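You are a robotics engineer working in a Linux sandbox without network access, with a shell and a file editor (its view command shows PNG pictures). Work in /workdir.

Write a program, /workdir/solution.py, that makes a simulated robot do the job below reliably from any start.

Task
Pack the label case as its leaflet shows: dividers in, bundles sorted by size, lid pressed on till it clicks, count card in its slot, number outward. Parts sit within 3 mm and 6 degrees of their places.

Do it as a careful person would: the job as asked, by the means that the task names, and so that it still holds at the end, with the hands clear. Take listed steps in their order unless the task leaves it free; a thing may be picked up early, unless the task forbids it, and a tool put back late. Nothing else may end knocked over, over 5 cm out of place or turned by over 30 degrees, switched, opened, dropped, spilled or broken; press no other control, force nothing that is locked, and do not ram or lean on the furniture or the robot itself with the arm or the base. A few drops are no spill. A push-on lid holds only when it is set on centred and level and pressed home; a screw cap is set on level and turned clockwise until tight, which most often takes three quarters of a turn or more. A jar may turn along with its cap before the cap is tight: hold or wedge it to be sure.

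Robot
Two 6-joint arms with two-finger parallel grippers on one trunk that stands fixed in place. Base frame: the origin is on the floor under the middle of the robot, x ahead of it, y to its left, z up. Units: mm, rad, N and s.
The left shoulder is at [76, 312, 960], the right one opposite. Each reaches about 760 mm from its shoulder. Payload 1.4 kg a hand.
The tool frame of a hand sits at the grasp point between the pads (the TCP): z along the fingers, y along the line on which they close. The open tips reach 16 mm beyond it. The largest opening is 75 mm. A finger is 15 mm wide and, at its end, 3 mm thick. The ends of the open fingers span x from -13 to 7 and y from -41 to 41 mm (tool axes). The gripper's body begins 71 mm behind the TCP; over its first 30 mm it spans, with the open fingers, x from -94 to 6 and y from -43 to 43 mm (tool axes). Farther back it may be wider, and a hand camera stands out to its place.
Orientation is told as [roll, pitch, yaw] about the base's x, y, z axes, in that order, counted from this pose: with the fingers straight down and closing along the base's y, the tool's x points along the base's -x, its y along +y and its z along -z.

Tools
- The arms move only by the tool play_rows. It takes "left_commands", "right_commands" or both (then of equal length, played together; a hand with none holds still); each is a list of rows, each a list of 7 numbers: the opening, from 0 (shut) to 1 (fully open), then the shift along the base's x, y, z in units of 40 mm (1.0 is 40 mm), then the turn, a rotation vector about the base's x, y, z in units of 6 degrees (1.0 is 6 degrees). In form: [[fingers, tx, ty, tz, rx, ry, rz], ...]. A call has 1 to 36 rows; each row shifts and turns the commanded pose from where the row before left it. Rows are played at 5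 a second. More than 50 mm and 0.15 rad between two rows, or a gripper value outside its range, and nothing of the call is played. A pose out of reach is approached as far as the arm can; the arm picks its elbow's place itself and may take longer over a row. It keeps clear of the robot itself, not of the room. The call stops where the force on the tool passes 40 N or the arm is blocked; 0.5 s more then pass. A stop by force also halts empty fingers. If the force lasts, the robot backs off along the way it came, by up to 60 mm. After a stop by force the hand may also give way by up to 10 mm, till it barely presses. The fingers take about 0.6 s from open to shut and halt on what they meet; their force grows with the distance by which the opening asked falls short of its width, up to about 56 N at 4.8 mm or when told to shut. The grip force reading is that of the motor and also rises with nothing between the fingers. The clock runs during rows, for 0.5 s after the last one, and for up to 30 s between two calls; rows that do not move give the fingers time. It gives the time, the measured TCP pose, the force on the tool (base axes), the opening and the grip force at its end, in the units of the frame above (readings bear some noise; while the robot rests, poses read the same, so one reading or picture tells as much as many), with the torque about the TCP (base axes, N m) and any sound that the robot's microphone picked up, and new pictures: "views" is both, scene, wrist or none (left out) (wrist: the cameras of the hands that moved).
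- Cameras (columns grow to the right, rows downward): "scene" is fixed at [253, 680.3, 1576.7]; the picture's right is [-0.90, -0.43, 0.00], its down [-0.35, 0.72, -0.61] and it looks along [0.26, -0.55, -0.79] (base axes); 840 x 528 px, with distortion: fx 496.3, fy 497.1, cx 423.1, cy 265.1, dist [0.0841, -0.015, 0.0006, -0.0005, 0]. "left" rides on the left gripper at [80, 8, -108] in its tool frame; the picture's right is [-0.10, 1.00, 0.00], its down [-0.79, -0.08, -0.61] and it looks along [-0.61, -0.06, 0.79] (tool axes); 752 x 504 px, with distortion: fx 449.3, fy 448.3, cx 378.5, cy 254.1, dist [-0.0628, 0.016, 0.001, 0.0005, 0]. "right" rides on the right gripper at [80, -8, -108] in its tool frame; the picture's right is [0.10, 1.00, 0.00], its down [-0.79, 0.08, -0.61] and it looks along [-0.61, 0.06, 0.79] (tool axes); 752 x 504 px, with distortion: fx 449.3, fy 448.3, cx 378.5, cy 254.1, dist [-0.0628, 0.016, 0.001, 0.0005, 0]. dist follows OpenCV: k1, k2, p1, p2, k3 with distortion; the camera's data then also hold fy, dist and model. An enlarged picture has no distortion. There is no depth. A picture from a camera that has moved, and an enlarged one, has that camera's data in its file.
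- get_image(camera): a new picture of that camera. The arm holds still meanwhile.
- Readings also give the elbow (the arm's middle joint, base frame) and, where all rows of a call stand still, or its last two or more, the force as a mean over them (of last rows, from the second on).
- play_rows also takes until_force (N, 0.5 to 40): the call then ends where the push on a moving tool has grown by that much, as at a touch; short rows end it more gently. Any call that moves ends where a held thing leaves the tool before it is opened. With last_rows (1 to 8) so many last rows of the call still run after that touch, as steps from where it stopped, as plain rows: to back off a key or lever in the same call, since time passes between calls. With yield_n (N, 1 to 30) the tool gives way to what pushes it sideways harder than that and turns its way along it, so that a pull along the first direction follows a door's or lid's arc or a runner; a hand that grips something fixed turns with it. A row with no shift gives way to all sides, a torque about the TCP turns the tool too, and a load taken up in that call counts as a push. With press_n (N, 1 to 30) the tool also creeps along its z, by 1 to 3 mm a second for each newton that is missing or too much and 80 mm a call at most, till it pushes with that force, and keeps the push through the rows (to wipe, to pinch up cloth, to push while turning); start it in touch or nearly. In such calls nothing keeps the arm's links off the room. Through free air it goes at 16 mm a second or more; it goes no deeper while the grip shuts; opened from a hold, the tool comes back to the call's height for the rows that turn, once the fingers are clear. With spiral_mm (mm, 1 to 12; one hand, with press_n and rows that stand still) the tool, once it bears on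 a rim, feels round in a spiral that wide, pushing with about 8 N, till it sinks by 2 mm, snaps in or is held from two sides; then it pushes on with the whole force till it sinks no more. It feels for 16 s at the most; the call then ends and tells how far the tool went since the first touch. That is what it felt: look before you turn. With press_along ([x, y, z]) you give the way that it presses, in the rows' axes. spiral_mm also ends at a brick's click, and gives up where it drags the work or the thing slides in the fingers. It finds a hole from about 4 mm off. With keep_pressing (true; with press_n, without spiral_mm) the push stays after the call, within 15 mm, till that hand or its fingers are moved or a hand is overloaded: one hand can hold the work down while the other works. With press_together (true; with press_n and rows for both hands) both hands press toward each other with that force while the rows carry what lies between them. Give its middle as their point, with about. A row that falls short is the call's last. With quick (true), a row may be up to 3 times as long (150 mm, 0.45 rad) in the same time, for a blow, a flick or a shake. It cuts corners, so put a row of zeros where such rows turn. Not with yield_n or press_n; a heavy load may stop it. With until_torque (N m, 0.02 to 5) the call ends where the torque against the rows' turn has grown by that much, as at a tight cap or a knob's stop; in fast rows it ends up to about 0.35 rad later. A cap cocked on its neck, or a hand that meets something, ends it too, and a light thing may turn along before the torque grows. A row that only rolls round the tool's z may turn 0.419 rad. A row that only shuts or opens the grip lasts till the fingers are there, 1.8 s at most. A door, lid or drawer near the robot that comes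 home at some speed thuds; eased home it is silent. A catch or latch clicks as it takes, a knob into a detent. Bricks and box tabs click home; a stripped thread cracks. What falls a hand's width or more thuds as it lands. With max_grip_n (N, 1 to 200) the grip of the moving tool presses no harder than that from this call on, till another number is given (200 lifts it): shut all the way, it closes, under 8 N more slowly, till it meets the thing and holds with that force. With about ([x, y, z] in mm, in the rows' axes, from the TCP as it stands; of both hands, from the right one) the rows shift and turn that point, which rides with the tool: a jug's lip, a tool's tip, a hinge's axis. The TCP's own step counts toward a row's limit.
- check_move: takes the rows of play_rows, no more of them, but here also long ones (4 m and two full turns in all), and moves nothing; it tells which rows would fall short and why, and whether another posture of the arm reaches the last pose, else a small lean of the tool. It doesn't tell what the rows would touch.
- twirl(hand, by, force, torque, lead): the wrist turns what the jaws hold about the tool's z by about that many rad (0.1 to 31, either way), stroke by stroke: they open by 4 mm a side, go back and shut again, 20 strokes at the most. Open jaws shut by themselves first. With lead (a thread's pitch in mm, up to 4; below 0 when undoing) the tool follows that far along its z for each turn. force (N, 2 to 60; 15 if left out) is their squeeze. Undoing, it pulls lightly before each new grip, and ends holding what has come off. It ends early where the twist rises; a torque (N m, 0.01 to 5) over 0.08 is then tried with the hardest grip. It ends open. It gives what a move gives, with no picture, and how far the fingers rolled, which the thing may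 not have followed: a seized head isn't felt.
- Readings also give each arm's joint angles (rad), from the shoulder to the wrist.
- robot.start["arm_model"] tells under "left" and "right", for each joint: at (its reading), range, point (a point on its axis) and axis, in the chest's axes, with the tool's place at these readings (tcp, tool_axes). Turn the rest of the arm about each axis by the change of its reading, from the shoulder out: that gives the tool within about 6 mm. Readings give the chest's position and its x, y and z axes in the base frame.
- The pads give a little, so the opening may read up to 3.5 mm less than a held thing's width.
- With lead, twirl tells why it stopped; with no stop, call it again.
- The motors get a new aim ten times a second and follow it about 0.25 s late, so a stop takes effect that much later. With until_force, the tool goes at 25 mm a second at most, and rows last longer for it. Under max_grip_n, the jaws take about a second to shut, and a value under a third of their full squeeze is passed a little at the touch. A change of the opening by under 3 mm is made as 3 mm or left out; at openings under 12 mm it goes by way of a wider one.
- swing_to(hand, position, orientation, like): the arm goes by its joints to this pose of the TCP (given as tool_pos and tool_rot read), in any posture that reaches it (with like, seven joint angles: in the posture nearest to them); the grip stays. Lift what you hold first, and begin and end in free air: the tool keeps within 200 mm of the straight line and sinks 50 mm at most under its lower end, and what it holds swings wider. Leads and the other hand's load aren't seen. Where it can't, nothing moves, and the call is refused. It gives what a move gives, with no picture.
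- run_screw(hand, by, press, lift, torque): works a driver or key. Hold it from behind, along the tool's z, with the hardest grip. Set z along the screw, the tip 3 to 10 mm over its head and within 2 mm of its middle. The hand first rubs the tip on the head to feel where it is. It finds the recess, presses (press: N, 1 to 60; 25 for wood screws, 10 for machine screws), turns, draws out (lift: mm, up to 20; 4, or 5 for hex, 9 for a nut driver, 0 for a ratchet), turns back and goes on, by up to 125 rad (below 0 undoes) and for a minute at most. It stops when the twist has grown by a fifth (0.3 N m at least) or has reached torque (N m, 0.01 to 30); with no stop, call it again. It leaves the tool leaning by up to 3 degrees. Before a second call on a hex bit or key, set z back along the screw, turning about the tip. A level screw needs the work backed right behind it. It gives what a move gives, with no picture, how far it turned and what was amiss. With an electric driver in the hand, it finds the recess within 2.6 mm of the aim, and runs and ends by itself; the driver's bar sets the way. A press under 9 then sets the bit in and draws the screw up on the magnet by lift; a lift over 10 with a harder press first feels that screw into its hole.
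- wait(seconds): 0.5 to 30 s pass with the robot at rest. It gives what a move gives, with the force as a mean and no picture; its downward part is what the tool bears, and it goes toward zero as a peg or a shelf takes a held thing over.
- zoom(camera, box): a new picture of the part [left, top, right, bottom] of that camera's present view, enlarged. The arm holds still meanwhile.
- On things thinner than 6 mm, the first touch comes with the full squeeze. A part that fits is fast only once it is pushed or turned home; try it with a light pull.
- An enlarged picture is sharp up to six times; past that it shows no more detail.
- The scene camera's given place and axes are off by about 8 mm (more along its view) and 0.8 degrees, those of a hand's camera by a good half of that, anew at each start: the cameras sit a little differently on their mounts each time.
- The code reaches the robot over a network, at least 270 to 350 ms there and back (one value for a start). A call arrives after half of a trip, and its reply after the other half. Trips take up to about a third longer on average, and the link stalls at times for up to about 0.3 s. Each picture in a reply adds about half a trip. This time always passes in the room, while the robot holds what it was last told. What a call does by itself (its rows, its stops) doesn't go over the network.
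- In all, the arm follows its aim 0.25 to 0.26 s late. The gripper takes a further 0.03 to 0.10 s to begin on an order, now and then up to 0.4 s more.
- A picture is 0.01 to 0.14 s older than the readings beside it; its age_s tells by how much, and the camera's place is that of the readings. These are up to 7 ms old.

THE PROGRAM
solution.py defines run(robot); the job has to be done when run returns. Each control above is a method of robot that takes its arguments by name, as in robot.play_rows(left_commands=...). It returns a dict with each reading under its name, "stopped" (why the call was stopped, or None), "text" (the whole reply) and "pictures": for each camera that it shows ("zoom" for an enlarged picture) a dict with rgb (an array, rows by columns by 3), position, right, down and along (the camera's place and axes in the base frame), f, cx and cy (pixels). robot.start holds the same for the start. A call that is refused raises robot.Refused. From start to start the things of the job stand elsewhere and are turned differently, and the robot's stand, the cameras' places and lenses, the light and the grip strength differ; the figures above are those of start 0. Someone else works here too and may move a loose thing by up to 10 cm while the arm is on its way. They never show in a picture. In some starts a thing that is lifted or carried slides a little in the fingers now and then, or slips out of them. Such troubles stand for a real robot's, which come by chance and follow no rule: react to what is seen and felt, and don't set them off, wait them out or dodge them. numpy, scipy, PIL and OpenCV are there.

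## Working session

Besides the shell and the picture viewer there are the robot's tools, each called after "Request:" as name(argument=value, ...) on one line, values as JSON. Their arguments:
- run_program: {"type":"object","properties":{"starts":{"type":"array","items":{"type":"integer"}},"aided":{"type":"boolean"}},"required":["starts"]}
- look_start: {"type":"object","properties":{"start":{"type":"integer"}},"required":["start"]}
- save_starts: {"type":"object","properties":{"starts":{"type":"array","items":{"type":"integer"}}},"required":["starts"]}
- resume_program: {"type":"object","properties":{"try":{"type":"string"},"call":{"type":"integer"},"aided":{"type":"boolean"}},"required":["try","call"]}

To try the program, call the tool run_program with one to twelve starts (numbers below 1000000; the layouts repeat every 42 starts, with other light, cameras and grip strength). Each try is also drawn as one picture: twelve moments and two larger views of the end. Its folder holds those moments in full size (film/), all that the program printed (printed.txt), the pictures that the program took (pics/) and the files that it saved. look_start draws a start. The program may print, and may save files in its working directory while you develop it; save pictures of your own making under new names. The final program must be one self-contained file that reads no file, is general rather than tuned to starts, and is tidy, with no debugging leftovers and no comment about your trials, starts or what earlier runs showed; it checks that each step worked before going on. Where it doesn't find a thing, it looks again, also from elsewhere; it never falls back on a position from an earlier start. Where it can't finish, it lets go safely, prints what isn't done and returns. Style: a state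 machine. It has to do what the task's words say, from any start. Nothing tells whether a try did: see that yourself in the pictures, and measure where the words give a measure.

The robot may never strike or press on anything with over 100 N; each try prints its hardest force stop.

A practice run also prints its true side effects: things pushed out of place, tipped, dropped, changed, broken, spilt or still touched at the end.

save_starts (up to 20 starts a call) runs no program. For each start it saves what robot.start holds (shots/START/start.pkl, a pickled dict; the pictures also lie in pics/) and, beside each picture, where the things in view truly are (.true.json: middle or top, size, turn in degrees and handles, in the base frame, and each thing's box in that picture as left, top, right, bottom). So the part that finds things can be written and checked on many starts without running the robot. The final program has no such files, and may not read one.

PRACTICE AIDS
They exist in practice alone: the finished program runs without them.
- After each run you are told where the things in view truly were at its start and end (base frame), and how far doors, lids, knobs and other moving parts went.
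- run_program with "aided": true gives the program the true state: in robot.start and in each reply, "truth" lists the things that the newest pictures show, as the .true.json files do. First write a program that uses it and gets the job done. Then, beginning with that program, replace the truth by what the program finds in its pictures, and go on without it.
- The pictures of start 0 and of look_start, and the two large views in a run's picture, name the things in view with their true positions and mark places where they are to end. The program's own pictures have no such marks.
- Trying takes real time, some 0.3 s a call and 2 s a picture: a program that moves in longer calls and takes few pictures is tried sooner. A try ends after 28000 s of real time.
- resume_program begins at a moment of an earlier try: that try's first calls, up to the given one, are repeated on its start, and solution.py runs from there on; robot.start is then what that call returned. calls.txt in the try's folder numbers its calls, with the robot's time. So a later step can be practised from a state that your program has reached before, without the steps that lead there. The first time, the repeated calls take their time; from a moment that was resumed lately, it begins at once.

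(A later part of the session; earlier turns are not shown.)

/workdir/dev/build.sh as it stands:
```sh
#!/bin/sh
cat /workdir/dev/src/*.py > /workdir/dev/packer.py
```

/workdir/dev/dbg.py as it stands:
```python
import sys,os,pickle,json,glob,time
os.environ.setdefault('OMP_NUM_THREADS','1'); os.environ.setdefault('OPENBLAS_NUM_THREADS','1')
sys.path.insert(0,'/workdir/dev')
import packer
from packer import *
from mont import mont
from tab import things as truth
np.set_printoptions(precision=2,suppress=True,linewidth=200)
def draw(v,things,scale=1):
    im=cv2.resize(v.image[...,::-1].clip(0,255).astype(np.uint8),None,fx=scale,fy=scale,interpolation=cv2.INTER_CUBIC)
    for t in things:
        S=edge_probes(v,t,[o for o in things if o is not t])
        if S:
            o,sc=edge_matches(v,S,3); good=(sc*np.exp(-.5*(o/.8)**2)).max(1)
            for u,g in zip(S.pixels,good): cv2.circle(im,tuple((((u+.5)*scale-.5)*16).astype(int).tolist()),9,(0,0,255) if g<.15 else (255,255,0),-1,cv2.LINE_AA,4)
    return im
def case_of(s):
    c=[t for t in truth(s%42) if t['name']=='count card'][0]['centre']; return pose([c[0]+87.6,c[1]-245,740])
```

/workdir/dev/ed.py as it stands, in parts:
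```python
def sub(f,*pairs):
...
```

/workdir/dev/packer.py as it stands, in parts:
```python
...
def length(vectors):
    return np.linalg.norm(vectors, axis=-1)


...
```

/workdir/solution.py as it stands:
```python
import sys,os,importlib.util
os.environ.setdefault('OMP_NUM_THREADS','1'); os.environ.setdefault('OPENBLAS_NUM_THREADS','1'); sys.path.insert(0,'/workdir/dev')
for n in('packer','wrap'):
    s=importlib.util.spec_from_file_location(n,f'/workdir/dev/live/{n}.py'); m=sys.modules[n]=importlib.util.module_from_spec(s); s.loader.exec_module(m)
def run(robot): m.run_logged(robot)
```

```bash
cd /workdir/dev && cat src/60_planning.py
```

```text
# ----------------------------------------------------------------------------------- planning

TIP_CORNERS = np.array([[6, 0, 15.5], [-5.2, 0, 15.2]])
PAD, PAD_TO_CAMERA = np.array([0.4, 0, 11]), np.array([0.56, 0, -0.83])
# For each kind: how far its top is gripped, and how far above its place it may be let go.
GRIP_DEPTH = dict.fromkeys(SIZES, 7.0) | dict(divider=9.0, card=13.0, lid=13.0, case=7.0)
RELEASE_HEIGHT = dict.fromkeys(SIZES, 11.0) | dict(divider=6.0, card=4.0, lid=0.0)
# Where things with a handle are taken: the middle of its top, and its width.
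HANDLES = dict(lid=((0, 0, 35.6), 56.0), case=((0, 141.8, RIM), 3.25))
RELAY_COST, EDGE_GRIP_COST, FAIR_COST = 3.0, 5.0, 5.5
EASY_REACH, CRUISE_HEIGHT = 620.0, 62.0
# By how much the pads may be askew to a thing that they close on, when it can't be reached squarely.
SKEWS = (0, -0.1, 0.1, -0.2, 0.2, -0.28, 0.28, -0.35, 0.35)

Plan = namedtuple("Plan", "arm thing grip approach width gap target deed cost")


@functools.lru_cache
def hand_points(opening):
    """Points on the fingers, the body and the camera of a hand, in its tool axes."""
    points = []
    for z, count in ((15.5, 4), (10, 3), (4, 3), (-3, 3), (-12, 4), (-24, 4), (-38, 5), (-55, 5)):
        thickness = np.interp(z, FINGER[:5, 2], FINGER[:5, 1])
        across = np.linspace(-5.2 - 0.9 * (15.5 - z), 6, count)
        sides = [s * min(opening / 2 + t, 46) for s in (-1, 1) for t in (0, thickness)]
        points += itertools.product(across, sides, [z])
    points += itertools.product((-94, -70, -45, 6), np.linspace(-43, 43, 7), [-71])
    return np.r_[points + [(65, 0, -114), (40, 0, -120)], HAND_BULK]


def surroundings(robot_frame):
    """Boxes to keep out of: the feet of the arms, and the bench away from the board."""
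    own = [box("case", (-20, 120), (y - 70, y + 70), (0, 1100)) for y in (-300, 300)]
    bench = [box("case", (205, 500), (-700, 700), (BENCH, 300)), box("case", (-160, 205), (-700, -362), (BENCH, 50)),
             box("case", (-300, 205), (-700, -420), (BENCH, 90)), box("case", (-300, 205), (400, 700), (BENCH, 110))]
    return [b._replace(pose=robot_frame @ b.pose) for b in own] + bench


class Relief:
    """A height map of boxes, grown by several margins, for telling how much room a pose leaves."""
    MARGINS, ORIGIN = (12, 7, 4, 2, 1), np.array([-700, -700])

    def __init__(self, boxes):
        heights, self.layers = np.full((1050, 1400), BENCH, np.float32), {}
        for corners in sorted((apply(b.pose, CORNERS * b.half) for b in boxes), key=lambda c: c[:, 2].max()):
            cells = (corners[:, :2] - self.ORIGIN)[:, ::-1].round().astype(np.int32)
            cv2.fillConvexPoly(heights, cv2.convexHull(cells), float(corners[:, 2].max()))
        for margin in range(1, max(self.MARGINS) + 1):
            heights = cv2.dilate(heights, cv2.getStructuringElement((cv2.MORPH_RECT, cv2.MORPH_CROSS)[margin % 2], (3, 3)))
            if margin in self.MARGINS:
                self.layers[margin] = heights + margin

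    def cells(self, points):
        index = np.moveaxis((points[..., :2] - self.ORIGIN + 0.5).astype(int), -1, 0)
        return np.ravel_multi_index(index, self.layers[1].shape, mode="clip")

    def lift(self, poses, points, floor):
        """For each pose, how far it has to rise for the points to keep the widest margin, and above a floor."""
        placed = apply(poses, points)
        heights = np.maximum(self.layers[max(self.MARGINS)].ravel()[self.cells(placed)], floor)
        return np.maximum((heights - placed[..., 2]).max(1), 0)

    def room(self, poses, points):
        """For each pose, the widest margin that the points keep when carried there."""
        found = np.zeros(len(poses))
        for part in np.array_split(np.arange(len(poses)), 1 + len(poses) // 2000):
            placed = apply(poses[part], points)
            cells, z = self.cells(placed), placed[..., 2]
            for margin in self.MARGINS:
                clear = (z > self.layers[margin].ravel()[cells]).all(1)
                found[part[clear]] = margin
                part, cells, z = part[~clear], cells[~clear], z[~clear]
        return found

    def free_spots(self, count):
        """The middles of the widest empty patches of the board."""
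        distance = cv2.distanceTransform((np.abs(self.layers[1] - 1) < 0.5).astype(np.uint8), cv2.DIST_L2, 5)
        for _ in range(count):
            _, widest, _, at = cv2.minMaxLoc(distance)
            if widest > 27:
                cv2.circle(distance, at, 55, 0, -1)
                yield self.ORIGIN + at[::-1]


@functools.lru_cache
def grips_on(kind):
    """The grips to choose from: tool poses in the thing's axes, widths, and whether each can serve to pack it."""
    half, flips = Thing(kind, None).half, turn(Z, [0, np.pi])[:, None]
    top, width = HANDLES.get(kind, (half * Z, 2 * half[1]))
    found = []
    for way, width in [(np.eye(4), width)] + [(turn(Z, np.pi / 2), 2 * half[0])] * (kind == "divider"):
        tools = (flips @ way @ turn(Y, np.radians(np.arange(-54, 46, 3))) @ FINGERS_DOWN @ pose(-PAD)).reshape(-1, 4, 4)
        tools[:, 2, 3] -= GRIP_DEPTH[kind] + apply(tools, TIP_CORNERS)[..., 2].min(1)
        found += [(tool, width, True) for tool in pose(top) @ tools]
    if kind in SIZES:
        for way, width in ((turn(Z, np.pi / 2), 2 * half[0]), (np.eye(4), 2 * half[1]), (turn(X, np.pi / 2), 2 * half[2])):
            tools = way @ flips @ turn(Y, np.radians(np.arange(0, 360, 10))) @ FINGERS_DOWN @ pose(-PAD - 3 * Z)
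            found += [(tool, width, False) for tool in tools.reshape(-1, 4, 4)]
    return tuple(map(np.array, zip(*found)))


def backed_off(tool, distance):
    """The tool raised as steeply as the plane of its pads allows."""
    closing = tool[..., :3, 1]
    up = Z - closing * closing[..., 2:]
    return pose(distance * up / np.maximum(length(up), 0.1)[..., None]) @ tool


class Planner:
    """Chooses grips, set-down places, viewpoints and paths among the things as they now lie."""

    def __init__(self, place, arms, without=(), shunned=()):
        self.place, self.arms, self.shunned = place, arms, shunned
        boxes = [b._replace(pose=t.pose @ b.pose) for t in place.others() if t not in without for b in SHAPES[t.kind]]
        self.relief = Relief(boxes + surroundings(place.robot.pose))

    def strain(self, arm, tools, openings):
        """How awkward each tool pose is for an arm: leaning, stretched, near a joint's limit, hemmed in, or like one that failed."""
        shape, tools = tools.shape[:-2], tools.reshape(-1, 4, 4)
        openings, costs = np.broadcast_to(openings, shape).ravel(), np.full(len(tools), np.inf)
        index = np.flatnonzero((tools[:, 2, 2] < -0.55) & (np.abs(tools[:, 2, 1]) < 0.65))
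        if len(index):
            leeway = np.minimum(arm.leeway(tools[index]), arm.leeway(backed_off(tools[index], 35)))
            index, leeway = index[leeway > 0.06], leeway[leeway > 0.06]
            costs[index] = np.arccos(np.minimum(-tools[index, 2, 2], 1)) ** 2 + 3 * np.maximum(0.25 - leeway, 0)
            costs[index] += 3 * np.maximum(STRETCHED_ELBOW - arm.joints_for(tools[index])[:, 2], 0)
        for opening in np.unique(openings[index]):
            same = index[openings[index] == opening]
            room = np.minimum(*(self.relief.room(backed_off(tools[same], up), hand_points(opening)) for up in (0, 12)))
            costs[same] += np.where(room > 0, 1.5 / np.maximum(room, 1), np.inf)
        for tool in self.shunned:
            costs += 2 * (np.abs(tools - tool) < (0.2, 0.2, 0.2, 20)).all((1, 2))
        return costs.reshape(shape)

    def picks(self, arm, thing, poses):
        """For each pose and grip: the least cost of picking up, with the tool pose and finger gap that give it."""
        grips, widths, _ = grips_on(thing.kind)
        thin = thing.kind in PLATES
        skews = SKEWS if thin else SKEWS[:7] if thing.kind in SIZES and len(poses) == 1 else SKEWS[:1]
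        pivot, axes = pose((thing.half[2] - GRIP_DEPTH[thing.kind] / 2) * Z), np.cross(grips[:, :3, 1], Z)
        ways = [(skew, gap, pivot @ turn(skew * axes) @ inverse(pivot) @ grips) for skew in skews for gap in (7.0, 3.5)]
        costs = np.array([self.strain(arm, poses[:, None] @ tools, widths + 2 * gap) + 60 * skew ** 2 + 2 / gap
                          for skew, gap, tools in ways])
        return costs.min(0) + EDGE_GRIP_COST * thin * (widths > 10), costs.argmin(0), ways

    def puts(self, arm, thing, poses, final, choice=None):
        """For each pose and grip: the least cost of setting down, with the pose in which the thing is let go."""
        grips, widths, packs = choice or grips_on(thing.kind)
        thin = thing.kind in PLATES
        tips = np.array((0, -0.07, 0.07, -0.14, 0.14) if thin else (0,) if final else (0, -0.25, 0.25, -0.5, 0.5))
        if thin:
            foot = pose(-thing.half[2] * Z)
            targets = poses @ (foot @ turn(X, tips) @ inverse(foot))[:, None]
        else:
            targets = poses @ turn(X, tips)[:, None]
            targets[..., 2, 3] += thing.reach(targets) - thing.reach(poses)
        tools = pose(final * RELEASE_HEIGHT[thing.kind] * Z) @ targets[:, :, None] @ grips
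        costs = self.strain(arm, tools, np.maximum(widths + 5, 13)) + ((200 if thin else 4) * tips ** 2)[:, None, None]
        costs += (thin + final) * 2 * np.maximum(0.6 - tools[..., 2, :3] @ PAD_TO_CAMERA, 0)
        costs[..., final & ~packs] = np.inf
        return costs.min(0), targets[costs.argmin(0), np.arange(len(poses))[:, None]]

    def resting_places(self, thing, step, count):
        """The poses in which a thing could be set down on its way: plates in an empty holder or slot, bundles on the board."""
        if thing.kind in PLATES:
            stands = [pose((*middle, thing.half[2])) @ turn(Z, np.pi / 2) for middle, kind in HOLDERS.items()
                      if thing.kind in (kind, "card")]
            stands += [self.place.case.pose @ STEPS[1].goal] * (step is STEPS[0])
            return np.array([stand @ turned for stand in stands if not self.place.taken(stand) for turned in turn(Z, [0, np.pi])])
        upright = thing.pose[2, 2] > 0.75
        spots = list(self.relief.free_spots(count if upright else count // 2)) * (thing.kind != "lid")
        turns = turn(Z, np.radians(np.arange(0, 360, 20)))[:, None] @ turn(X, [0] if upright else [0, np.pi / 2, -np.pi / 2])
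        return np.array([pose((*spot, thing.reach(turned))) @ turned for spot in spots for turned in turns.reshape(-1, 4, 4)])

    def transfer(self, thing, step, relays):
        """The first move of the cheapest way to pack a thing, with so many places to choose from for setting it down on the way."""
        grips, widths, _ = grips_on(thing.kind)
        goals = self.place.case.pose @ step.goal @ thing.twins()
        rests = self.resting_places(thing, step, relays) if relays else []
        ahead = {arm: self.puts(arm, thing, goals, True) for arm in self.arms}
        if len(rests):
            packing, setting = ahead, {arm: self.puts(arm, thing, rests, False) for arm in self.arms}
            taking = {arm: self.picks(arm, thing, rests)[0] for arm in self.arms}
            for _ in range(2):
                onward = RELAY_COST + np.min([(taking[arm] + ahead[arm][0].min(0)).min(1) for arm in self.arms], 0)
                ahead = {arm: (np.r_[packing[arm][0], setting[arm][0] + onward[:, None]],
                               np.r_[packing[arm][1], setting[arm][1]]) for arm in self.arms}
        plans = []
        for arm, (costs, targets) in ahead.items():
            picking, chosen, ways = self.picks(arm, thing, thing.pose[None])
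            node, grip = np.unravel_index((picking + costs).argmin(), costs.shape)
            _, gap, tools = ways[chosen[0, grip]]
            final = node < len(goals)
            target = (inverse(self.place.case.pose) if final else np.eye(4)) @ targets[node, grip]
            plans.append(Plan(arm, thing, grips[grip], tools[grip], widths[grip], gap, target, "pack" if final else "relay",
                              picking[0, grip] + costs[node, grip]))
        return min(plans, key=lambda plan: plan.cost)

    def refuge(self, plan, step, origin):
        """The easiest pose in which to set the held thing down again, if possible where it came from."""
        poses = np.array([origin, *self.resting_places(plan.thing, step, 12)])
        grip = inverse(self.place.in_hand)[None], np.array([plan.width]), np.array([True])
        costs, targets = self.puts(plan.arm, plan.thing, poses, False, grip)
        return targets[np.argmin(costs[:, 0] + length((poses - origin)[:, :3, 3]) / 300), 0]

    def slide(self, thing, body, poses, costs):
        """The cheapest plan for sliding a body to one of several poses, by a thing that is part of it."""
        outline, steps = body.outline() * (1, 1, 0) + (10 - body.middle[2]) * Z, difference(poses, body.pose)
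        for share in (0.25, 0.5, 0.75, 1):
            costs = np.where(self.relief.room(nudged(body.pose, share * steps), outline) >= 2, costs, np.inf)
        grips, widths, _ = grips_on(thing.kind)
        targets, plans = poses @ inverse(body.pose) @ thing.pose, []
        for arm in self.arms:
            picking, chosen, ways = self.picks(arm, thing, thing.pose[None])
            total = picking + self.strain(arm, targets[:, None] @ grips, widths + 14) + costs[:, None]
            node, grip = np.unravel_index(total.argmin(), total.shape)
            plans.append(Plan(arm, thing, grips[grip], grips[grip], widths[grip], ways[chosen[0, grip]][1], targets[node],
                              "slide", total[node, grip]))
        return min(plans, key=lambda plan: plan.cost)

    def stretch(self, cases):
        """How far beyond its easy reach the arm beside the holders would find the farther divider's place."""
        return np.maximum(length((apply(cases, DIVIDER_Y[0] * Y) - self.arms[0].stand[:3, 3])[..., :2]) - EASY_REACH, 0)

    def lid_aside(self, lid):
        """A plan for making way for the case, with the lid's handle out of the line of sight to the dividers."""
        spots = list(itertools.product(range(-166, -120, 3), range(-90, 91, 10), [lid.middle[2]]))
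        poses = pose(spots) @ turn(Z, np.pi * (lid.pose[0, 0] < 0))
        return self.slide(lid, lid, poses, poses[:, 0, 3] / 5 + np.abs(poses[:, 1, 3] + 30) / 20)

    def case_nearer(self):
        poses = pose([(x, y, 0) for x in range(-81, 1, 3) for y in range(0, 61, 10)])
        return self.slide(self.place.case, self.place.case, poses, self.stretch(pose(25 * X) @ poses) / 5 + length(poses[:, :2, 3]) / 50)

    def case_for_card(self, lid, card):
        """A plan for putting the closed case where the card's slot is easy to reach."""
        spots = list(itertools.product(range(-120, 1, 30), range(-30, 61, 30), [0]))
        turns = np.radians([-20, -10, 0, 10])
        poses = (pose(spots)[:, None] @ turn(Z, turns)).reshape(-1, 4, 4)
        costs = np.min([(self.picks(arm, card, card.pose[None])[0] + self.puts(arm, card, poses @ STEPS[-1].goal, True)[0]).min(1)
                        for arm in self.arms], 0)
        return self.slide(lid, self.place.case, poses, np.minimum(costs, 20) + length(poses[:, :2, 3]) / 300 + np.abs(poses[:, 0, 1]))

    def case_home(self, lid):
        poses = pose(np.arange(-30, 1, 10)[:, None] * X)
        return self.slide(lid, self.place.case, poses, length(poses[:, :2, 3]) / 40)

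    def viewpoint(self, arms, spot, sight, distance=290):
        """An arm and a tool pose that show a spot above the fingertips, as nearly along sight as can be."""
        turns = turn(Z, np.radians(np.arange(-105, 106, 15)))[:, None] @ turn(Y, np.radians(np.arange(-35, 31, 5)))
        found = []
        for arm in arms:
            ahead = arm.mount[:3, :3] @ [0, -0.25, 0.968]
            tools = pose(spot) @ turns.reshape(-1, 4, 4) @ FINGERS_DOWN @ pose(-arm.mount[:3, 3] - distance * ahead)
            costs = self.strain(arm, tools, WIDE_OPEN) - 6 * tools[:, :3, :3] @ ahead @ sight / length(sight) - tools[:, 1, 1]
            found.append((costs.min(), arm, tools[costs.argmin()]))
        cost, arm, tool = min(found, key=lambda f: f[0])
        return (arm, tool) if np.isfinite(cost) else None

    def path(self, arm, goal):
        """Tool poses that lead up, across and down to a goal, high enough to clear even things that have been moved."""
        points, held = hand_points(round(max(arm.width, arm.opening))), self.place.held
        if held:
            points = np.r_[points, apply(self.place.in_hand, held.outline())]
        ends, found = arm.joints_for(np.array([arm.tool, goal])), []
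        count = 3 + int(max(np.ptp(ends, axis=0).max() / 0.12, length(goal[:3, 3] - arm.tool[:3, 3]) / 30))
        shares = np.linspace(0, 1, 3 * count - 2)
        floor = CRUISE_HEIGHT if length((goal - arm.tool)[:2, 3]) > 25 else BENCH
        for ahead in (0, 40, -40, 90):
            tools = arm.tool_for(np.linspace(*ends, len(shares)))
            tools[:, 0, 3] += ahead * np.sin(np.pi * shares)
            tools[:, 2, 3] = np.linspace(arm.tool[2, 3], goal[2, 3], len(shares))
            for _ in range(3):
                lifts = np.pad(self.relief.lift(arm.within_reach(tools), points, floor), 5)
                heights = tools[:, 2, 3] + np.lib.stride_tricks.sliding_window_view(lifts, 11).max(1)
                tools[:, 2, 3] = np.minimum(np.maximum.accumulate(heights), np.maximum.accumulate(heights[::-1])[::-1])
            tools = arm.within_reach(tools)
            cost = tools[:, 2, 3].max() + abs(ahead) / 4 + 50 * self.relief.lift(tools, points, BENCH).max()
            found.append((cost - 2000 * min(arm.leeway(tools).min(), 0), tools[::3]))
        return [*min(found, key=lambda f: f[0])[1], goal]
```

```bash
cd /workdir/dev && cat src/70_packer.py
```

```text
# ------------------------------------------------------------------------------ state machine

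SURVEY_SPOTS = dict(left=[(-15, 190), (-110, 290), (-240, 250), (-235, 70)],
                    right=[(-40, -130), (-90, -280), (-240, -265), (-235, -80)])
GRIP_FORCE = dict.fromkeys(SIZES, 35) | dict(divider=200, card=200, lid=200, case=200)
LIGHT_GRIP, PRESS_FORCE = 9, 26
PECKS = [(0, 0, 0), (-1.5, 0, 0), (1.5, 0, 0), (0, -1.2, 0), (0, 1.2, 0), (-3, 0, 0), (3, 0, 0)]
# From this height above its place, a thing is past all that it could land on.
HOME_FROM = dict.fromkeys(SIZES, 9.0) | dict(divider=7.5, card=5.0, lid=4.0)
SHAKE = np.diff([(r * np.cos(a), r * np.sin(a), 0, 0, 0, 0) for a, r in enumerate([0] + [2.5] * 7 + [4] * 7 + [0])], axis=0)
OVERVIEW = 0.25 * X - Z
TRIES_PER_STEP, LID_STEP = 14, len(STEPS) - 2


class Unfinished(Exception):
    """The job can't be carried on."""


class Slipped(Exception):
    """What the hand held has left it."""


class Blocked(Exception):
    """The arm was stopped on its way, or the case is not where it should be."""


class Packer:
    """Each state is a method that returns the next state."""

    def __init__(self, robot):
        self.robot, self.place = robot, Workplace()
        self.arms = [Arm(robot, "left"), Arm(robot, "right")]
        self.arm = self.step = self.plan = self.taken_from = None
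        self.packed, self.tries, self.pecks = [None] * len(STEPS), [0] * len(STEPS), 0
        self.unsurveyed = [([arm], spot) for arm in self.arms[::-1] for spot in SURVEY_SPOTS[arm.side]]
        self.index, self.chores = None, []
        self.parked, self.shunned = set(), []

    def run(self):
        state = self.locate
        try:
            while state:
                try:
                    state = state()
                except Slipped:
                    state = self.recover
                except Blocked:
                    state = self.retry if self.place.held else self.back_away
        except (Unfinished, self.robot.Refused) as trouble:
            print("Stopped:", trouble)
        self.finish()

    # States.

    def locate(self):
        """Finds the station roughly; if no camera shows it, the hands move apart and the cameras look again."""
        pictures = self.robot.start["pictures"]
        for _ in range(3):
            for view in [View(pictures["scene"])] + [arm.view_of(pictures[arm.side]) for arm in self.arms]:
                view.pose = pose(-BOARD_HEIGHT * Z) @ view.pose
                found = find_case(view, "station")
                if found:
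                    for arm in self.arms:
                        arm.stand = inverse(pose(BOARD_HEIGHT * Z) @ found[0]) @ arm.foot
                    self.place.robot.pose = self.arms[0].robot_frame
                    return self.survey
            for arm in self.arms:
                arm.move(pose((25, 60 * arm.outward, 0)) @ arm.tool)
            pictures = {name: self.robot.get_image(camera=name)["pictures"][name] for name in pictures}
        raise Unfinished("the case is not to be seen")

    def survey(self):
        arms, spot = self.unsurveyed.pop(0)
        self.take_stock(spot, arms)
        return self.choose

    def choose(self):
        """Plans the next move towards the first step that isn't done, after any chore that comes before it."""
        index = (self.packed + [None]).index(None)
        if self.unsurveyed:
            return self.survey
        if self.place.unread():
            return self.identify
        if self.place.lost:
            return self.search
        if index != self.index:
            self.index = index
            self.chores = self.slides() * (not 0 < index <= LID_STEP) + [self.inspect] * (index in (LID_STEP, len(STEPS)))
        if self.chores:
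            return self.chores.pop(0)
        if index == len(STEPS):
            return None
        self.step, self.tries[index] = STEPS[index], self.tries[index] + 1
        if self.tries[index] > TRIES_PER_STEP:
            raise Unfinished(f"too many tries at the {self.step.kind}")
        loose = self.loose(self.step.kind)
        loose = [t for t in loose if self.place.in_case(t)] or loose
        for relays, limit in ((0, FAIR_COST), (12, 3 * FAIR_COST), (36, np.inf)):
            plans = [self.planner(t).transfer(t, self.step, relays) for t in loose]
            self.plan = min(plans, key=lambda plan: plan.cost, default=None)
            if self.plan and self.plan.cost < limit:
                return self.approach
        self.chores, self.unsurveyed = self.slides(), [(self.arms, t.middle[:2]) for t in loose]
        self.place.lost.append((self.step.kind, self.step.goal[:2, 3]))
        self.tries[index] += 1
        return self.search

    def make_way(self):
        lid = next(iter(self.loose("lid")), None)
        planner = self.planner(lid)
        return self.undertake(planner.lid_aside(lid)) if lid and planner.stretch(self.place.case.pose) > 25 else self.choose

    def fetch_case(self):
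        planner = self.planner(self.place.case)
        return self.undertake(planner.case_nearer()) if planner.stretch(self.place.case.pose) > 5 else self.choose

    def present_slot(self):
        place, card = self.place, next(iter(self.loose("card")), None)
        if not card or self.planner(card).transfer(card, STEPS[-1], 0).cost < 3.5:
            return self.choose
        return self.undertake(self.planner(place.case, card, *self.packed).case_for_card(self.packed[-2], card))

    def return_case(self):
        away = difference(self.place.case.pose, pose())
        if length(away[:3]) < 35 and length(away[3:]) < 0.25:
            return self.choose
        return self.undertake(self.planner(self.place.case, *self.packed).case_home(self.packed[-2]))

    def search(self):
        """Looks where a thing was lost, and then farther and farther off while it is missing."""
        (kind, last), sight = self.place.lost.pop(), OVERVIEW + 0.4 * Y * (sum(self.tries) % 3 - 1)
        for spot in sorted(sum(SURVEY_SPOTS.values(), [last]), key=lambda other: length(other - last)):
            if self.place.lacks(kind):
                self.take_stock(spot, self.arms, sight, kind)
        return self.choose

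    def identify(self):
        """A bundle that lies on its side is looked at aslant, to tell its size and which way to roll it."""
        place, thing = self.place, self.place.unread()[0]
        for sight in (thing.pose[:3, 2] - Z, -thing.pose[:3, 2] - Z):
            if not thing.print_seen and self.face(thing.middle, self.arms, sight, 230):
                view = self.observe()
                if thing.kind == UNKNOWN:
                    place.things.remove(thing)
                    place.add_patches(view)
                    if place.taken(thing.pose) or place.find_again(view, thing) is False:
                        break
                    place.things.append(thing)
                place.find_again(view, thing)
        thing.print_seen = True
        return self.choose

    def approach(self):
        plan, thing, place = self.plan, self.plan.thing, self.place
        planned = thing.pose
        self.travel(plan.arm, backed_off(planned @ plan.approach, 30), plan.width + 2 * plan.gap)
        view = self.observe()
        if thing is not place.case and not thing.packed and place.find_again(view, thing) is False:
            place.lose(thing, thing.middle)
            return self.search
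        change = difference(thing.pose, planned)
        unchanged = length(change[:3]) < 6 and length(change[3:]) < 0.15 and not place.add_patches(view)
        return self.grasp if unchanged else self.choose

    def grasp(self):
        plan, thing, arm, place = self.plan, self.plan.thing, self.arm, self.place
        by_edges, skew = thing.kind in PLATES and plan.width > 10, length(difference(plan.grip, plan.approach)[3:])
        askew, wedged = skew > 0.15, skew > 0.25 and thing.kind in PLATES
        tool = backed_off(thing.pose @ plan.approach, 3 * wedged)
        if not (self.reach(backed_off(tool, 22), 2.5) and self.reach(tool, 1.5, until_force=15)):
            self.shunned.append(tool)
            return self.back_away
        arm.set_fingers(0, max_grip_n=LIGHT_GRIP if by_edges or askew else GRIP_FORCE[thing.kind])
        if not max(plan.width - 4, 0.5) < arm.width < plan.width + 2.5 + 2 * askew:
            arm.set_fingers(max(arm.width, plan.width) + 2 * plan.gap)
            self.shunned.append(tool)
            return self.back_away
        if plan.deed == "slide":
            return self.slide
        off = difference(inverse(arm.tool) @ thing.pose, inverse(plan.approach)) * (1, 0, 1, 0, 1, 0)
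        place.held, place.as_gripped, self.taken_from = thing, nudged(inverse(plan.grip), off), thing.pose
        place.in_hand, self.pecks, arm.clicked = place.as_gripped, 0, False
        arm.move(backed_off(arm.tool, 18), pace=4 if askew else 6)
        if wedged:
            arm.move(pose(20 * Z) @ arm.tool, pace=4)
            self.doubt_board()
        if askew and not by_edges:
            arm.set_fingers(0, max_grip_n=GRIP_FORCE[thing.kind])
        return self.carry

    def slide(self):
        arm, thing, place = self.arm, self.plan.thing, self.place
        start = arm.tool
        self.reach(self.plan.target @ inverse(thing.pose) @ start, 2.5)
        change = levelled(arm.tool @ inverse(start))
        self.let_go()
        self.doubt_board()
        if thing is place.case or thing.packed:
            place.move_case(change @ place.case.pose, start[:3, 3])
        else:
            thing.pose = change @ thing.pose
        self.take_stock(thing.middle[:2], [arm])
        return self.choose

    def carry(self):
        place, plan = self.place, self.plan
        self.check_held()
        if plan.deed != "put back" and not self.feasible():
            return self.put_back
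        self.travel(self.arm, self.aim(32 * Z))
        view = self.observe()
        if plan.deed == "pack":
            return self.insert if place.held_seen else self.put_back
        crowded = plan.deed == "relay" and any(length(t.middle - plan.target[:3, 3]) < 60 for t in place.add_patches(view))
        return self.put_back if crowded else self.set_down

    def set_down(self):
        if self.place.held.kind not in PLATES:
            self.steer(6 * Z, 4.0)
            self.lower(0 * Z)
        elif not (self.steer(16 * Z, 0.8) and self.lower(2 * Z) < 3):
            return self.retry
        return self.release

    def insert(self):
        kind, lean = self.step.kind, (self.plan.target @ self.plan.grip)[:3, 2] * (1, 1, 0)
        peck = self.step.goal[:3, :3] @ PECKS[self.pecks % len(PECKS)] - lean
        if kind in SIZES:
            aside = np.sign(np.diff(BUNDLE_Y[kind])[0]) * 2.0 * Y
            stages = [(30 * Z + aside, 1.3), (21 * Z + aside, 3.0), (17 * Z + peck, 0.9)]
        else:
            stages = dict(divider=[(17 * Z + peck, 0.9)], card=[(15 * Z + peck, 0.8)], lid=[(28 * Z, 2.0), (15 * Z + peck, 1.0)])[kind]
        for offset, tolerance in stages:
            self.steer(offset, tolerance)
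        height = self.release_height()
        if height + self.lower(height * Z + peck) > max(height + 1.5, HOME_FROM[kind]):
            return self.retry
        return self.press if kind == "lid" else self.release

    def retry(self):
        if self.lid_home():
            return self.press
        self.pecks += 1
        spent = self.pecks > len(PECKS) * (self.plan.deed == "pack" or self.place.held.kind in PLATES)
        if spent and self.plan.deed == "put back":
            self.touch_down()
            return self.release
        self.arm.move(pose(15 * Z) @ self.arm.tool, pace=6)
        if spent:
            return self.put_back
        if self.plan.deed == "pack" and not self.place.case_seen and self.face(self.place.case.middle, [self.arm]):
            self.observe()
        return self.carry

    def put_back(self):
        self.shunned.append(self.aim(0 * Z))
        target = self.planner().refuge(self.plan, self.step, self.taken_from)
        self.plan, self.pecks = self.plan._replace(deed="put back", target=target), 0
        return self.carry

    def press(self):
        self.arm.play(np.zeros((15, 6)), press_n=PRESS_FORCE, press_along=[0, 0, -1])
        self.arm.play(np.zeros((12, 6)), press_n=1, press_along=[0, 0, -1])
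        self.arm.command = self.arm.reading
        return self.release if self.lid_home() else self.retry

    def release(self):
        thing = self.place.held
        self.let_go()
        if self.plan.deed == "pack":
            thing.pose = self.place.case.pose @ self.step.goal
        else:
            thing.pose = settled(thing, thing.pose, self.place.level_under(thing))
        return self.verify

    def verify(self):
        thing, step = self.plan.thing, self.step if self.plan.deed == "pack" else None
        if self.examine(thing, step, None if thing.kind in PLATES else self.observe()) is False:
            self.place.lose(thing, thing.middle)
            return self.search
        if step and self.seated(thing, step):
            thing.packed, self.packed[self.index] = True, thing
            thing.pose = thing.pose if thing.kind in SIZES else self.place.case.pose @ step.goal
        return self.choose

    def inspect(self):
        """Looks over all that is packed and uncovered; what has come out of place is to be done again."""
        if self.face(self.place.case.middle, self.arms):
            view, covered = self.observe(), LID_STEP if self.packed[LID_STEP] else 0
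            for index, thing in list(enumerate(self.packed))[covered:]:
                if thing and (self.examine(thing, STEPS[index], view) is False or not self.seated(thing, STEPS[index])):
                    thing.packed, self.packed[index] = False, None
        return self.choose

    def back_away(self):
        spot = self.arm.tool[:2, 3]
        self.arm.move(backed_off(self.arm.tool, 30), pace=8)
        self.unsurveyed.append(([self.arm], spot))
        return self.choose

    def recover(self):
        thing, self.place.held = self.place.held, None
        self.arm.move(backed_off(self.arm.tool, 30), pace=8)
        self.place.lose(thing, self.arm.tool[:3, 3])
        return self.search

    def finish(self):
        if self.place.held:
            self.touch_down()
            self.let_go()
        for arm in self.arms * bool(self.arm):
            self.park(arm)
        left = [step.kind for step, thing in zip(STEPS, self.packed) if thing is None]
        print("Not done: " + ", ".join(left) if left else "The case is packed.")

    # Actions that the states share.

    def planner(self, *without):
        return Planner(self.place, self.arms, (self.place.held, *without), self.shunned)

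    def loose(self, kind):
        return [t for t in self.place.things if t.kind == kind and not t.packed]

    def slides(self):
        """The chores that get the case to where the step needs it, each a few times over in case it is interrupted."""
        chores = ([self.make_way, self.fetch_case], [self.present_slot], [self.return_case])[max(self.index - LID_STEP, 0)]
        return [chore for chore in chores for _ in range(3)]

    def undertake(self, plan):
        self.plan, change = plan, difference(plan.target, plan.thing.pose)
        worthwhile = length(change[:3]) > 12 or length(change[3:]) > 0.1
        return self.approach if worthwhile and np.isfinite(plan.cost) else self.choose

    def feasible(self):
        """Whether the hand can reach the target and has room there, with the thing lying in it as it does."""
        tool, points = self.aim(15 * Z), hand_points(round(self.plan.width))
        return not self.arm.falls_short(tool) and self.planner().relief.room(tool[None], points)[0] > 0

    def lid_home(self):
        return self.arm.clicked and self.place.held.kind == "lid"

    def doubt_board(self):
        for arm in self.arms:
            arm.doubt_stand()

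    def observe(self):
        self.check_held()
        return self.place.observe(self.arm)

    def check_held(self):
        if self.place.held and self.arm.width < max(self.plan.width - 5, 0.4):
            raise Slipped

    def park(self, arm):
        if arm not in self.parked:
            aside = arm.robot_frame @ pose((290, 520 * arm.outward, 960)) @ FINGERS_DOWN
            arm.opening = WIDE_OPEN
            arm.move(*self.planner().path(arm, aside), pace=48)
            self.parked.add(arm)

    def travel(self, arm, tool, opening=WIDE_OPEN):
        for other in self.arms:
            if other is not arm:
                self.park(other)
        self.arm, arm.opening = arm, 0 if self.place.held else min(opening, WIDE_OPEN)
        self.parked.discard(arm)
        for _ in range(4):
            if arm.move(*self.planner().path(arm, tool), pace=32 if self.place.held else 48):
                return
            self.check_held()
            if not arm.stretched:
                break
        raise Blocked

    def face(self, spot, arms, sight=OVERVIEW, distance=290):
        """Takes a hand camera to where it shows a spot; whether there is such a place."""
        found = self.planner().viewpoint(arms, spot, sight, distance)
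        if found:
            self.travel(*found)
        return bool(found)

    def take_stock(self, spot, arms, sight=OVERVIEW, sought=None):
        if self.face((*spot, 10), arms, sight):
            self.place.take_stock(self.observe(), sought)

    def examine(self, thing, step, view):
        """Finds a thing again in a view, and from closer ones until it shows, seated if a step is given."""
        found = view and self.place.find_again(view, thing)
        across = thing.pose[:3, 1] * np.sign(thing.pose[:3, 1] @ (X - self.arm.outward * Y))
        for sight in (across - Z, X - Z, OVERVIEW):
            if found and (not step or self.seated(thing, step)):
                break
            if self.face(thing.middle, [self.arm], sight, 210):
                found = self.place.find_again(self.observe(), thing)
        return found

    def reach(self, tool, tolerance, **options):
        """Moves the tool to a pose, by its readings; whether it got there."""
        for _ in range(4):
            if length(difference(tool, self.arm.tool)[:3]) < tolerance:
                return True
            if not self.arm.move(tool, pace=6, **options) and not self.arm.stretched:
                return False
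        return length(difference(tool, self.arm.tool)[:3]) < 2 * tolerance

    def touch_down(self):
        self.arm.move(pose((BENCH - self.arm.tool[2, 3]) * Z) @ self.arm.tool, pace=5, until_force=12)

    def let_go(self):
        self.arm.set_fingers(max(self.plan.width + 5, 13))
        self.place.held = None
        self.arm.move(backed_off(self.arm.tool, 15), pace=6)
        self.arm.move(backed_off(self.arm.tool, 35), pace=18)

    def target(self):
        return self.place.case.pose @ self.plan.target if self.plan.deed == "pack" else self.plan.target

    def aim(self, offset):
        """The tool pose that has the held thing at its target plus an offset."""
        return pose(self.place.case.pose[:3, :3] @ offset) @ self.target() @ inverse(self.place.in_hand)

    def steer(self, offset, tolerance):
        """Brings the held thing to its target plus an offset, by sight; whether it got there."""
        held = self.place.held
        corners = CORNERS[CORNERS[:, 2] < 0] * held.half
        for _ in range(5):
            astray = length((self.aim(offset) - self.arm.tool)[:2, 3]) > 20
            if astray or not self.feasible() or self.plan.deed == "pack" and not self.place.case_seen:
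                raise Blocked
            self.arm.move(self.aim(offset), pace=4, touching=True)
            if self.arm.lag[2] > 5.5 or self.lid_home():
                raise Blocked
            self.arm.learn_lag()
            self.observe()
            miss = apply(held.pose, corners) - apply(self.aim(offset) @ self.place.in_hand, corners)
            if np.abs(miss[:, :2]).max() < tolerance and abs(miss[:, 2].mean()) < 2.5:
                return True
        return False

    def lower(self, offset):
        """Lowers the held thing in short steps towards its target plus an offset, shaking it once if it catches.

        Returns how far above that it stops.
        """
        arm, goal, shakes = self.arm, self.aim(offset), [SHAKE] * (self.place.held.kind not in SIZES)
        for _ in range(14):
            above, lag = arm.tool[2, 3] - goal[2, 3], arm.lag[2]
            if lag > 4 and above > 5 and shakes:
                arm.play(shakes.pop())
            elif lag > 4 or above < 0.7:
                break
            else:
                arm.move(pose((above - lag - np.clip(above, 1, 3)) * Z) @ goal, touching=True)
            self.check_held()
        self.observe()
        return above

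    def release_height(self):
        """The least height above its place at which the fingers can open without touching anything."""
        heights = np.linspace(0, RELEASE_HEIGHT[self.step.kind], 12)[2:]
        tools = pose(heights[:, None] * Z) @ self.aim(0 * Z)
        room = self.planner().relief.room(tools, hand_points(max(self.plan.width + 5, 13)))
        return min(heights[room >= 2], default=heights[-1])

    def seated(self, thing, step):
        misses = difference(thing.pose, self.place.case.pose @ step.goal @ thing.twins())
        play = (4.8, 4.8, 3.2) if thing.kind in PLATES else 3.2
        return length(misses[0, :3] / play) < 1 and length(misses[:, 3:]).min() < 0.11


def run(robot):
    Packer(robot).run()
```

```bash
cd /workdir/dev && cat ed.py wrap.py ev.sh cnt.py && ls ../runs | tail -14 && ls ../runs/025_start126 | head -30
```

```text
def sub(f,*pairs):
    import glob
    p=glob.glob(f'/workdir/dev/src/{f}*')[0] if '.' not in f else f'/workdir/dev/{f}'; s=open(p).read()
    for a,b in zip(pairs[::2],pairs[1::2]):
        if isinstance(a,tuple):
            assert s.count(a[0])==1,(a[0],s.count(a[0])); i=s.index(a[0]); j=s.index(a[1],i+1) if a[1] else len(s); s=s[:i]+b+s[j:]
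        else:
            assert s.count(a)==1,(a,s.count(a)); s=s.replace(a,b)
    open(p,'w').write(s)
"""Development wrapper: logs states, calls and snapshots."""
from dbg import *
import contextlib,traceback,warnings
warnings.filterwarnings('ignore','Gimbal')
KIND={'divider':'divider','count card':'card','case lid':'lid','l label bundle':'red','spare label bundle':'purple','label case':'case',**{k+' label bundle':k for k in SIZES}}
class Proxy:
    def __init__(s,r): s.r=r; s.start=r.start; s.Refused=r.Refused; s.n=0; s.pics={'left':0,'right':0,'scene':0,'zoom':0}; s.truth=None; s.last=None
    def __getattr__(s,name):
        if name.startswith('__') or name=='r': raise AttributeError(name)
        def f(**kw):
            o=getattr(s.r,name)(**kw); s.n+=1
            for c in o.get('pictures',{}): s.pics[c]+=1; s.last=(c,s.pics[c],{k:v for k,v in o['pictures'][c].items() if k!='rgb'}); s.truth=o.get('truth')
            if name=='play_rows':
                h='left' if 'left_commands' in kw else 'right'; rows=np.array(kw[h+'_commands'])
                extra={k:v for k,v in o.items() if not k.startswith(('left','right','chest')) and k not in('text','stopped','clock','truth','pictures')}
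                print(f"   #{s.n} t{o['clock']} {h[0]} n{len(rows)} g{rows[0,0]*75:.0f} d",rows[:,1:4].sum(0)*40,'w',o[h+'_grip_width'],o[h+'_grasp_force'],'F',o[h+'_force'],{k:v for k,v in kw.items() if 'comm' not in k} or '',('STOP '+o['stopped']) if o['stopped'] else '',('EXTRA '+str(extra)) if extra else '')
            return o
        return f
def rv(T): return np.degrees(Rotation.from_matrix(T[:3,:3]).as_euler('xyz'))
def snap(place,arm):
    a=copy.copy(arm); a.robot=None; a.reply=None; return pickle.dumps((place,a))
def run_logged(robot,main=None):
    px=Proxy(robot); log=[]; W=None
    if 'truth' in robot.start:
        c=[t for t in robot.start['truth'] if t['name']=='green work board']
        if c: W=np.array(c[0]['centre'])+[92.6,0,0]
        c=[t for t in robot.start['truth'] if t['name']=='count card']
        if c: W=np.array(c[0]['centre'])+[87.6,-245,-20]
    P=Packer(px); obs=Workplace.observe; t0=time.time()
    def observe(self,arm):
        b=snap(self,arm); v=obs(self,arm); log.append(dict(state=b,pic=px.last,truth=px.truth,W=W,call=px.n,st=cur[0]))
        line=f'  L{len(log)-1} #{px.n} tool {arm.tool[:3,3]} lag {arm.lag[2]:.1f} case {self.case.middle[:2]} {rv(self.case.pose)[2]:.2f} '+' '.join(notes); notes.clear()
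        if self.held and P.plan: d=difference(self.held.pose,P.target()); e=difference(self.in_hand,inverse(P.plan.grip)); line+=f' off {d[:3]} {np.degrees(d[3:])} slide {e[:3]} {np.degrees(e[4]):.1f}'+err(self.held)
        print(line); return v
    def err(t):
        if W is None or not px.truth: return ''
        c=[t.middle-(np.array(u['centre'])-W-(12*Z if t.kind=='lid' else 0)) for u in px.truth if KIND.get(u['name'])==t.kind]
        return f' ERR {min(c,key=length).round(1)}' if c else ''
    notes=[]; cur=['']; fc=packer.fit_camera; ft=packer.fit_thing; fa=Workplace.find_again; ts=Workplace.take_stock; lastfit=[None]
    def fit_camera_(v,l,*a): f=fc(v,l,*a); notes.append(f'{l.kind[0]}{f.share:.2f}/{f.count}'); return f
    fr=Workplace.fit_resting
    def fr_(*a): f=lastfit[0]=fr(*a); return f
    Workplace.fit_resting=fr_
    def fit_thing_(v,k,*a):
        f=ft(v,k,*a)
        if sys._getframe(1).f_code.co_name=='find_held': notes.append(f'h{f.share:.2f}/{f.count}')
        return f
    def find_again_(self,v,t):
        p=t.pose; r=fa(self,v,t); d=difference(t.pose,p)
        if sys._getframe(1).f_code.co_name!='take_stock' or r is False: print(f'  again {t.kind} {r} {lastfit[0].share:.2f}/{lastfit[0].count} at',t.middle,rv(t.pose).round(),'moved',d[:3],np.degrees(d[3:]).round(1),err(t))
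        return r
    def take_stock_(self,v,*a):
        old=list(self.things); t=time.process_time(); ts(self,v,*a)
        for t_ in self.things:
            if t_ not in old: print('  new',t_.kind,t_.middle,rv(t_.pose).round(),t_.print_seen,err(t_))
    packer.fit_camera=fit_camera_; packer.fit_thing=fit_thing_; Workplace.observe=observe; Workplace.find_again=find_again_; Workplace.take_stock=take_stock_
    def wrap(name):
        f=getattr(P,name)
        def g():
            cur[0]=name; print(f'== {name} #{px.n} real {time.time()-t0:.0f} cpu {time.process_time():.0f}',flush=True); r=f()
            if r and r.__name__=='approach':
                p=P.plan; print(f'PLAN step {P.packed.index(None) if None in P.packed else -1} {p.thing.kind} at',p.thing.middle.round(),p.arm.side,'w',p.width,'gap',p.gap,p.deed,'cost %.2f'%p.cost,'grip',rv(p.grip@FINGERS_DOWN).round(),'skew %.0f'%np.degrees(length(difference(p.grip,p.approach)[3:])),'target',p.target[:3,3].round(),rv(p.target).round())
            return r
        g.__name__=name; setattr(P,name,g)
    import inspect,re
    src=inspect.getsource(Packer); 
    for n in re.findall(r'def (\w+)\(self\)',src[src.index('# States.'):src.index('# Actions')]): wrap(n)
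    with open('out.txt','w') as f, contextlib.redirect_stdout(f):
        try: (main or Packer.run)(P)
        except Exception: traceback.print_exc(file=f)
    pickle.dump(log,open('log.pkl','wb')); print(open('out.txt').read().splitlines()[-1][:200],P.tries)
#!/bin/sh
# unusual events of a run
awk '/^  L[0-9]/{l=$1} /^== (retry|search|recover|back_away|finish|inspect|tamp|put_back)|False [01]\.|again .* None|STOP|heard|Stopped|Error|again .* True .*moved/{print l,$0} /^PLAN/{if($3==s)print l,$0; s=$3}' /workdir/runs/$1/out.txt | grep -v 'again .* True' | sed -E 's/ +/ /g; s/\[ /[/g; s/([0-9])\.[0-9]*([] ,])/\1\2/g; s/real [0-9]+ cpu [0-9]+//; s/moved.*ERR/ERR/; s/ target.*//; s/stopped in row//; s/F \[[^]]*\]//' | cut -c1-${2:-125} | uniq -f1
import re,glob,sys,collections,numpy as np
for f in sorted(sum([glob.glob(f'/workdir/runs/{p}_start*/out.txt') for p in sys.argv[1:]],[])):
    C=collections.Counter(); kind='';t=0
    for l in open(f):
        if l.startswith('PLAN'): kind=l.split()[3]+l.split()[2]+('' if ' pack ' in l else 'r' if ' relay ' in l else 's')
        if l.startswith('== '):
            st=l.split()[1]
            if st in('retry','put_back','recover','back_away','search'): C[kind+':'+st]+=1
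        if 'STOP' in l and 'until_force' not in l: C['STOP']+=1
        m=re.match(r'   #\d+ t(\d+)',l)
        if m: t=m[1]
    print(f[14:-8],t,' '.join(f'{k}×{v}' for k,v in C.items()),'|',l.strip()[:40] if 'packed' not in l else '')
024_start97
024_start98
025_start100
025_start101
025_start103
025_start104
025_start106
025_start126
025_start127
025_start128
025_start144
025_start179
025_start91
025_start99
calls.txt
film
film.png
log.pkl
out.txt
pics
printed.txt
solution.py
```

```bash
cd /workdir/dev && python - <<'E'
from ed import sub
sub('70','length(away[:3]) < 35 and length(away[3:]) < 0.25','length(away[:3]) < 22 and length(away[3:]) < 0.2')
E
sh build.sh && cp packer.py ../solution.py && python -c "import packer"
```

```text
(no output)
```

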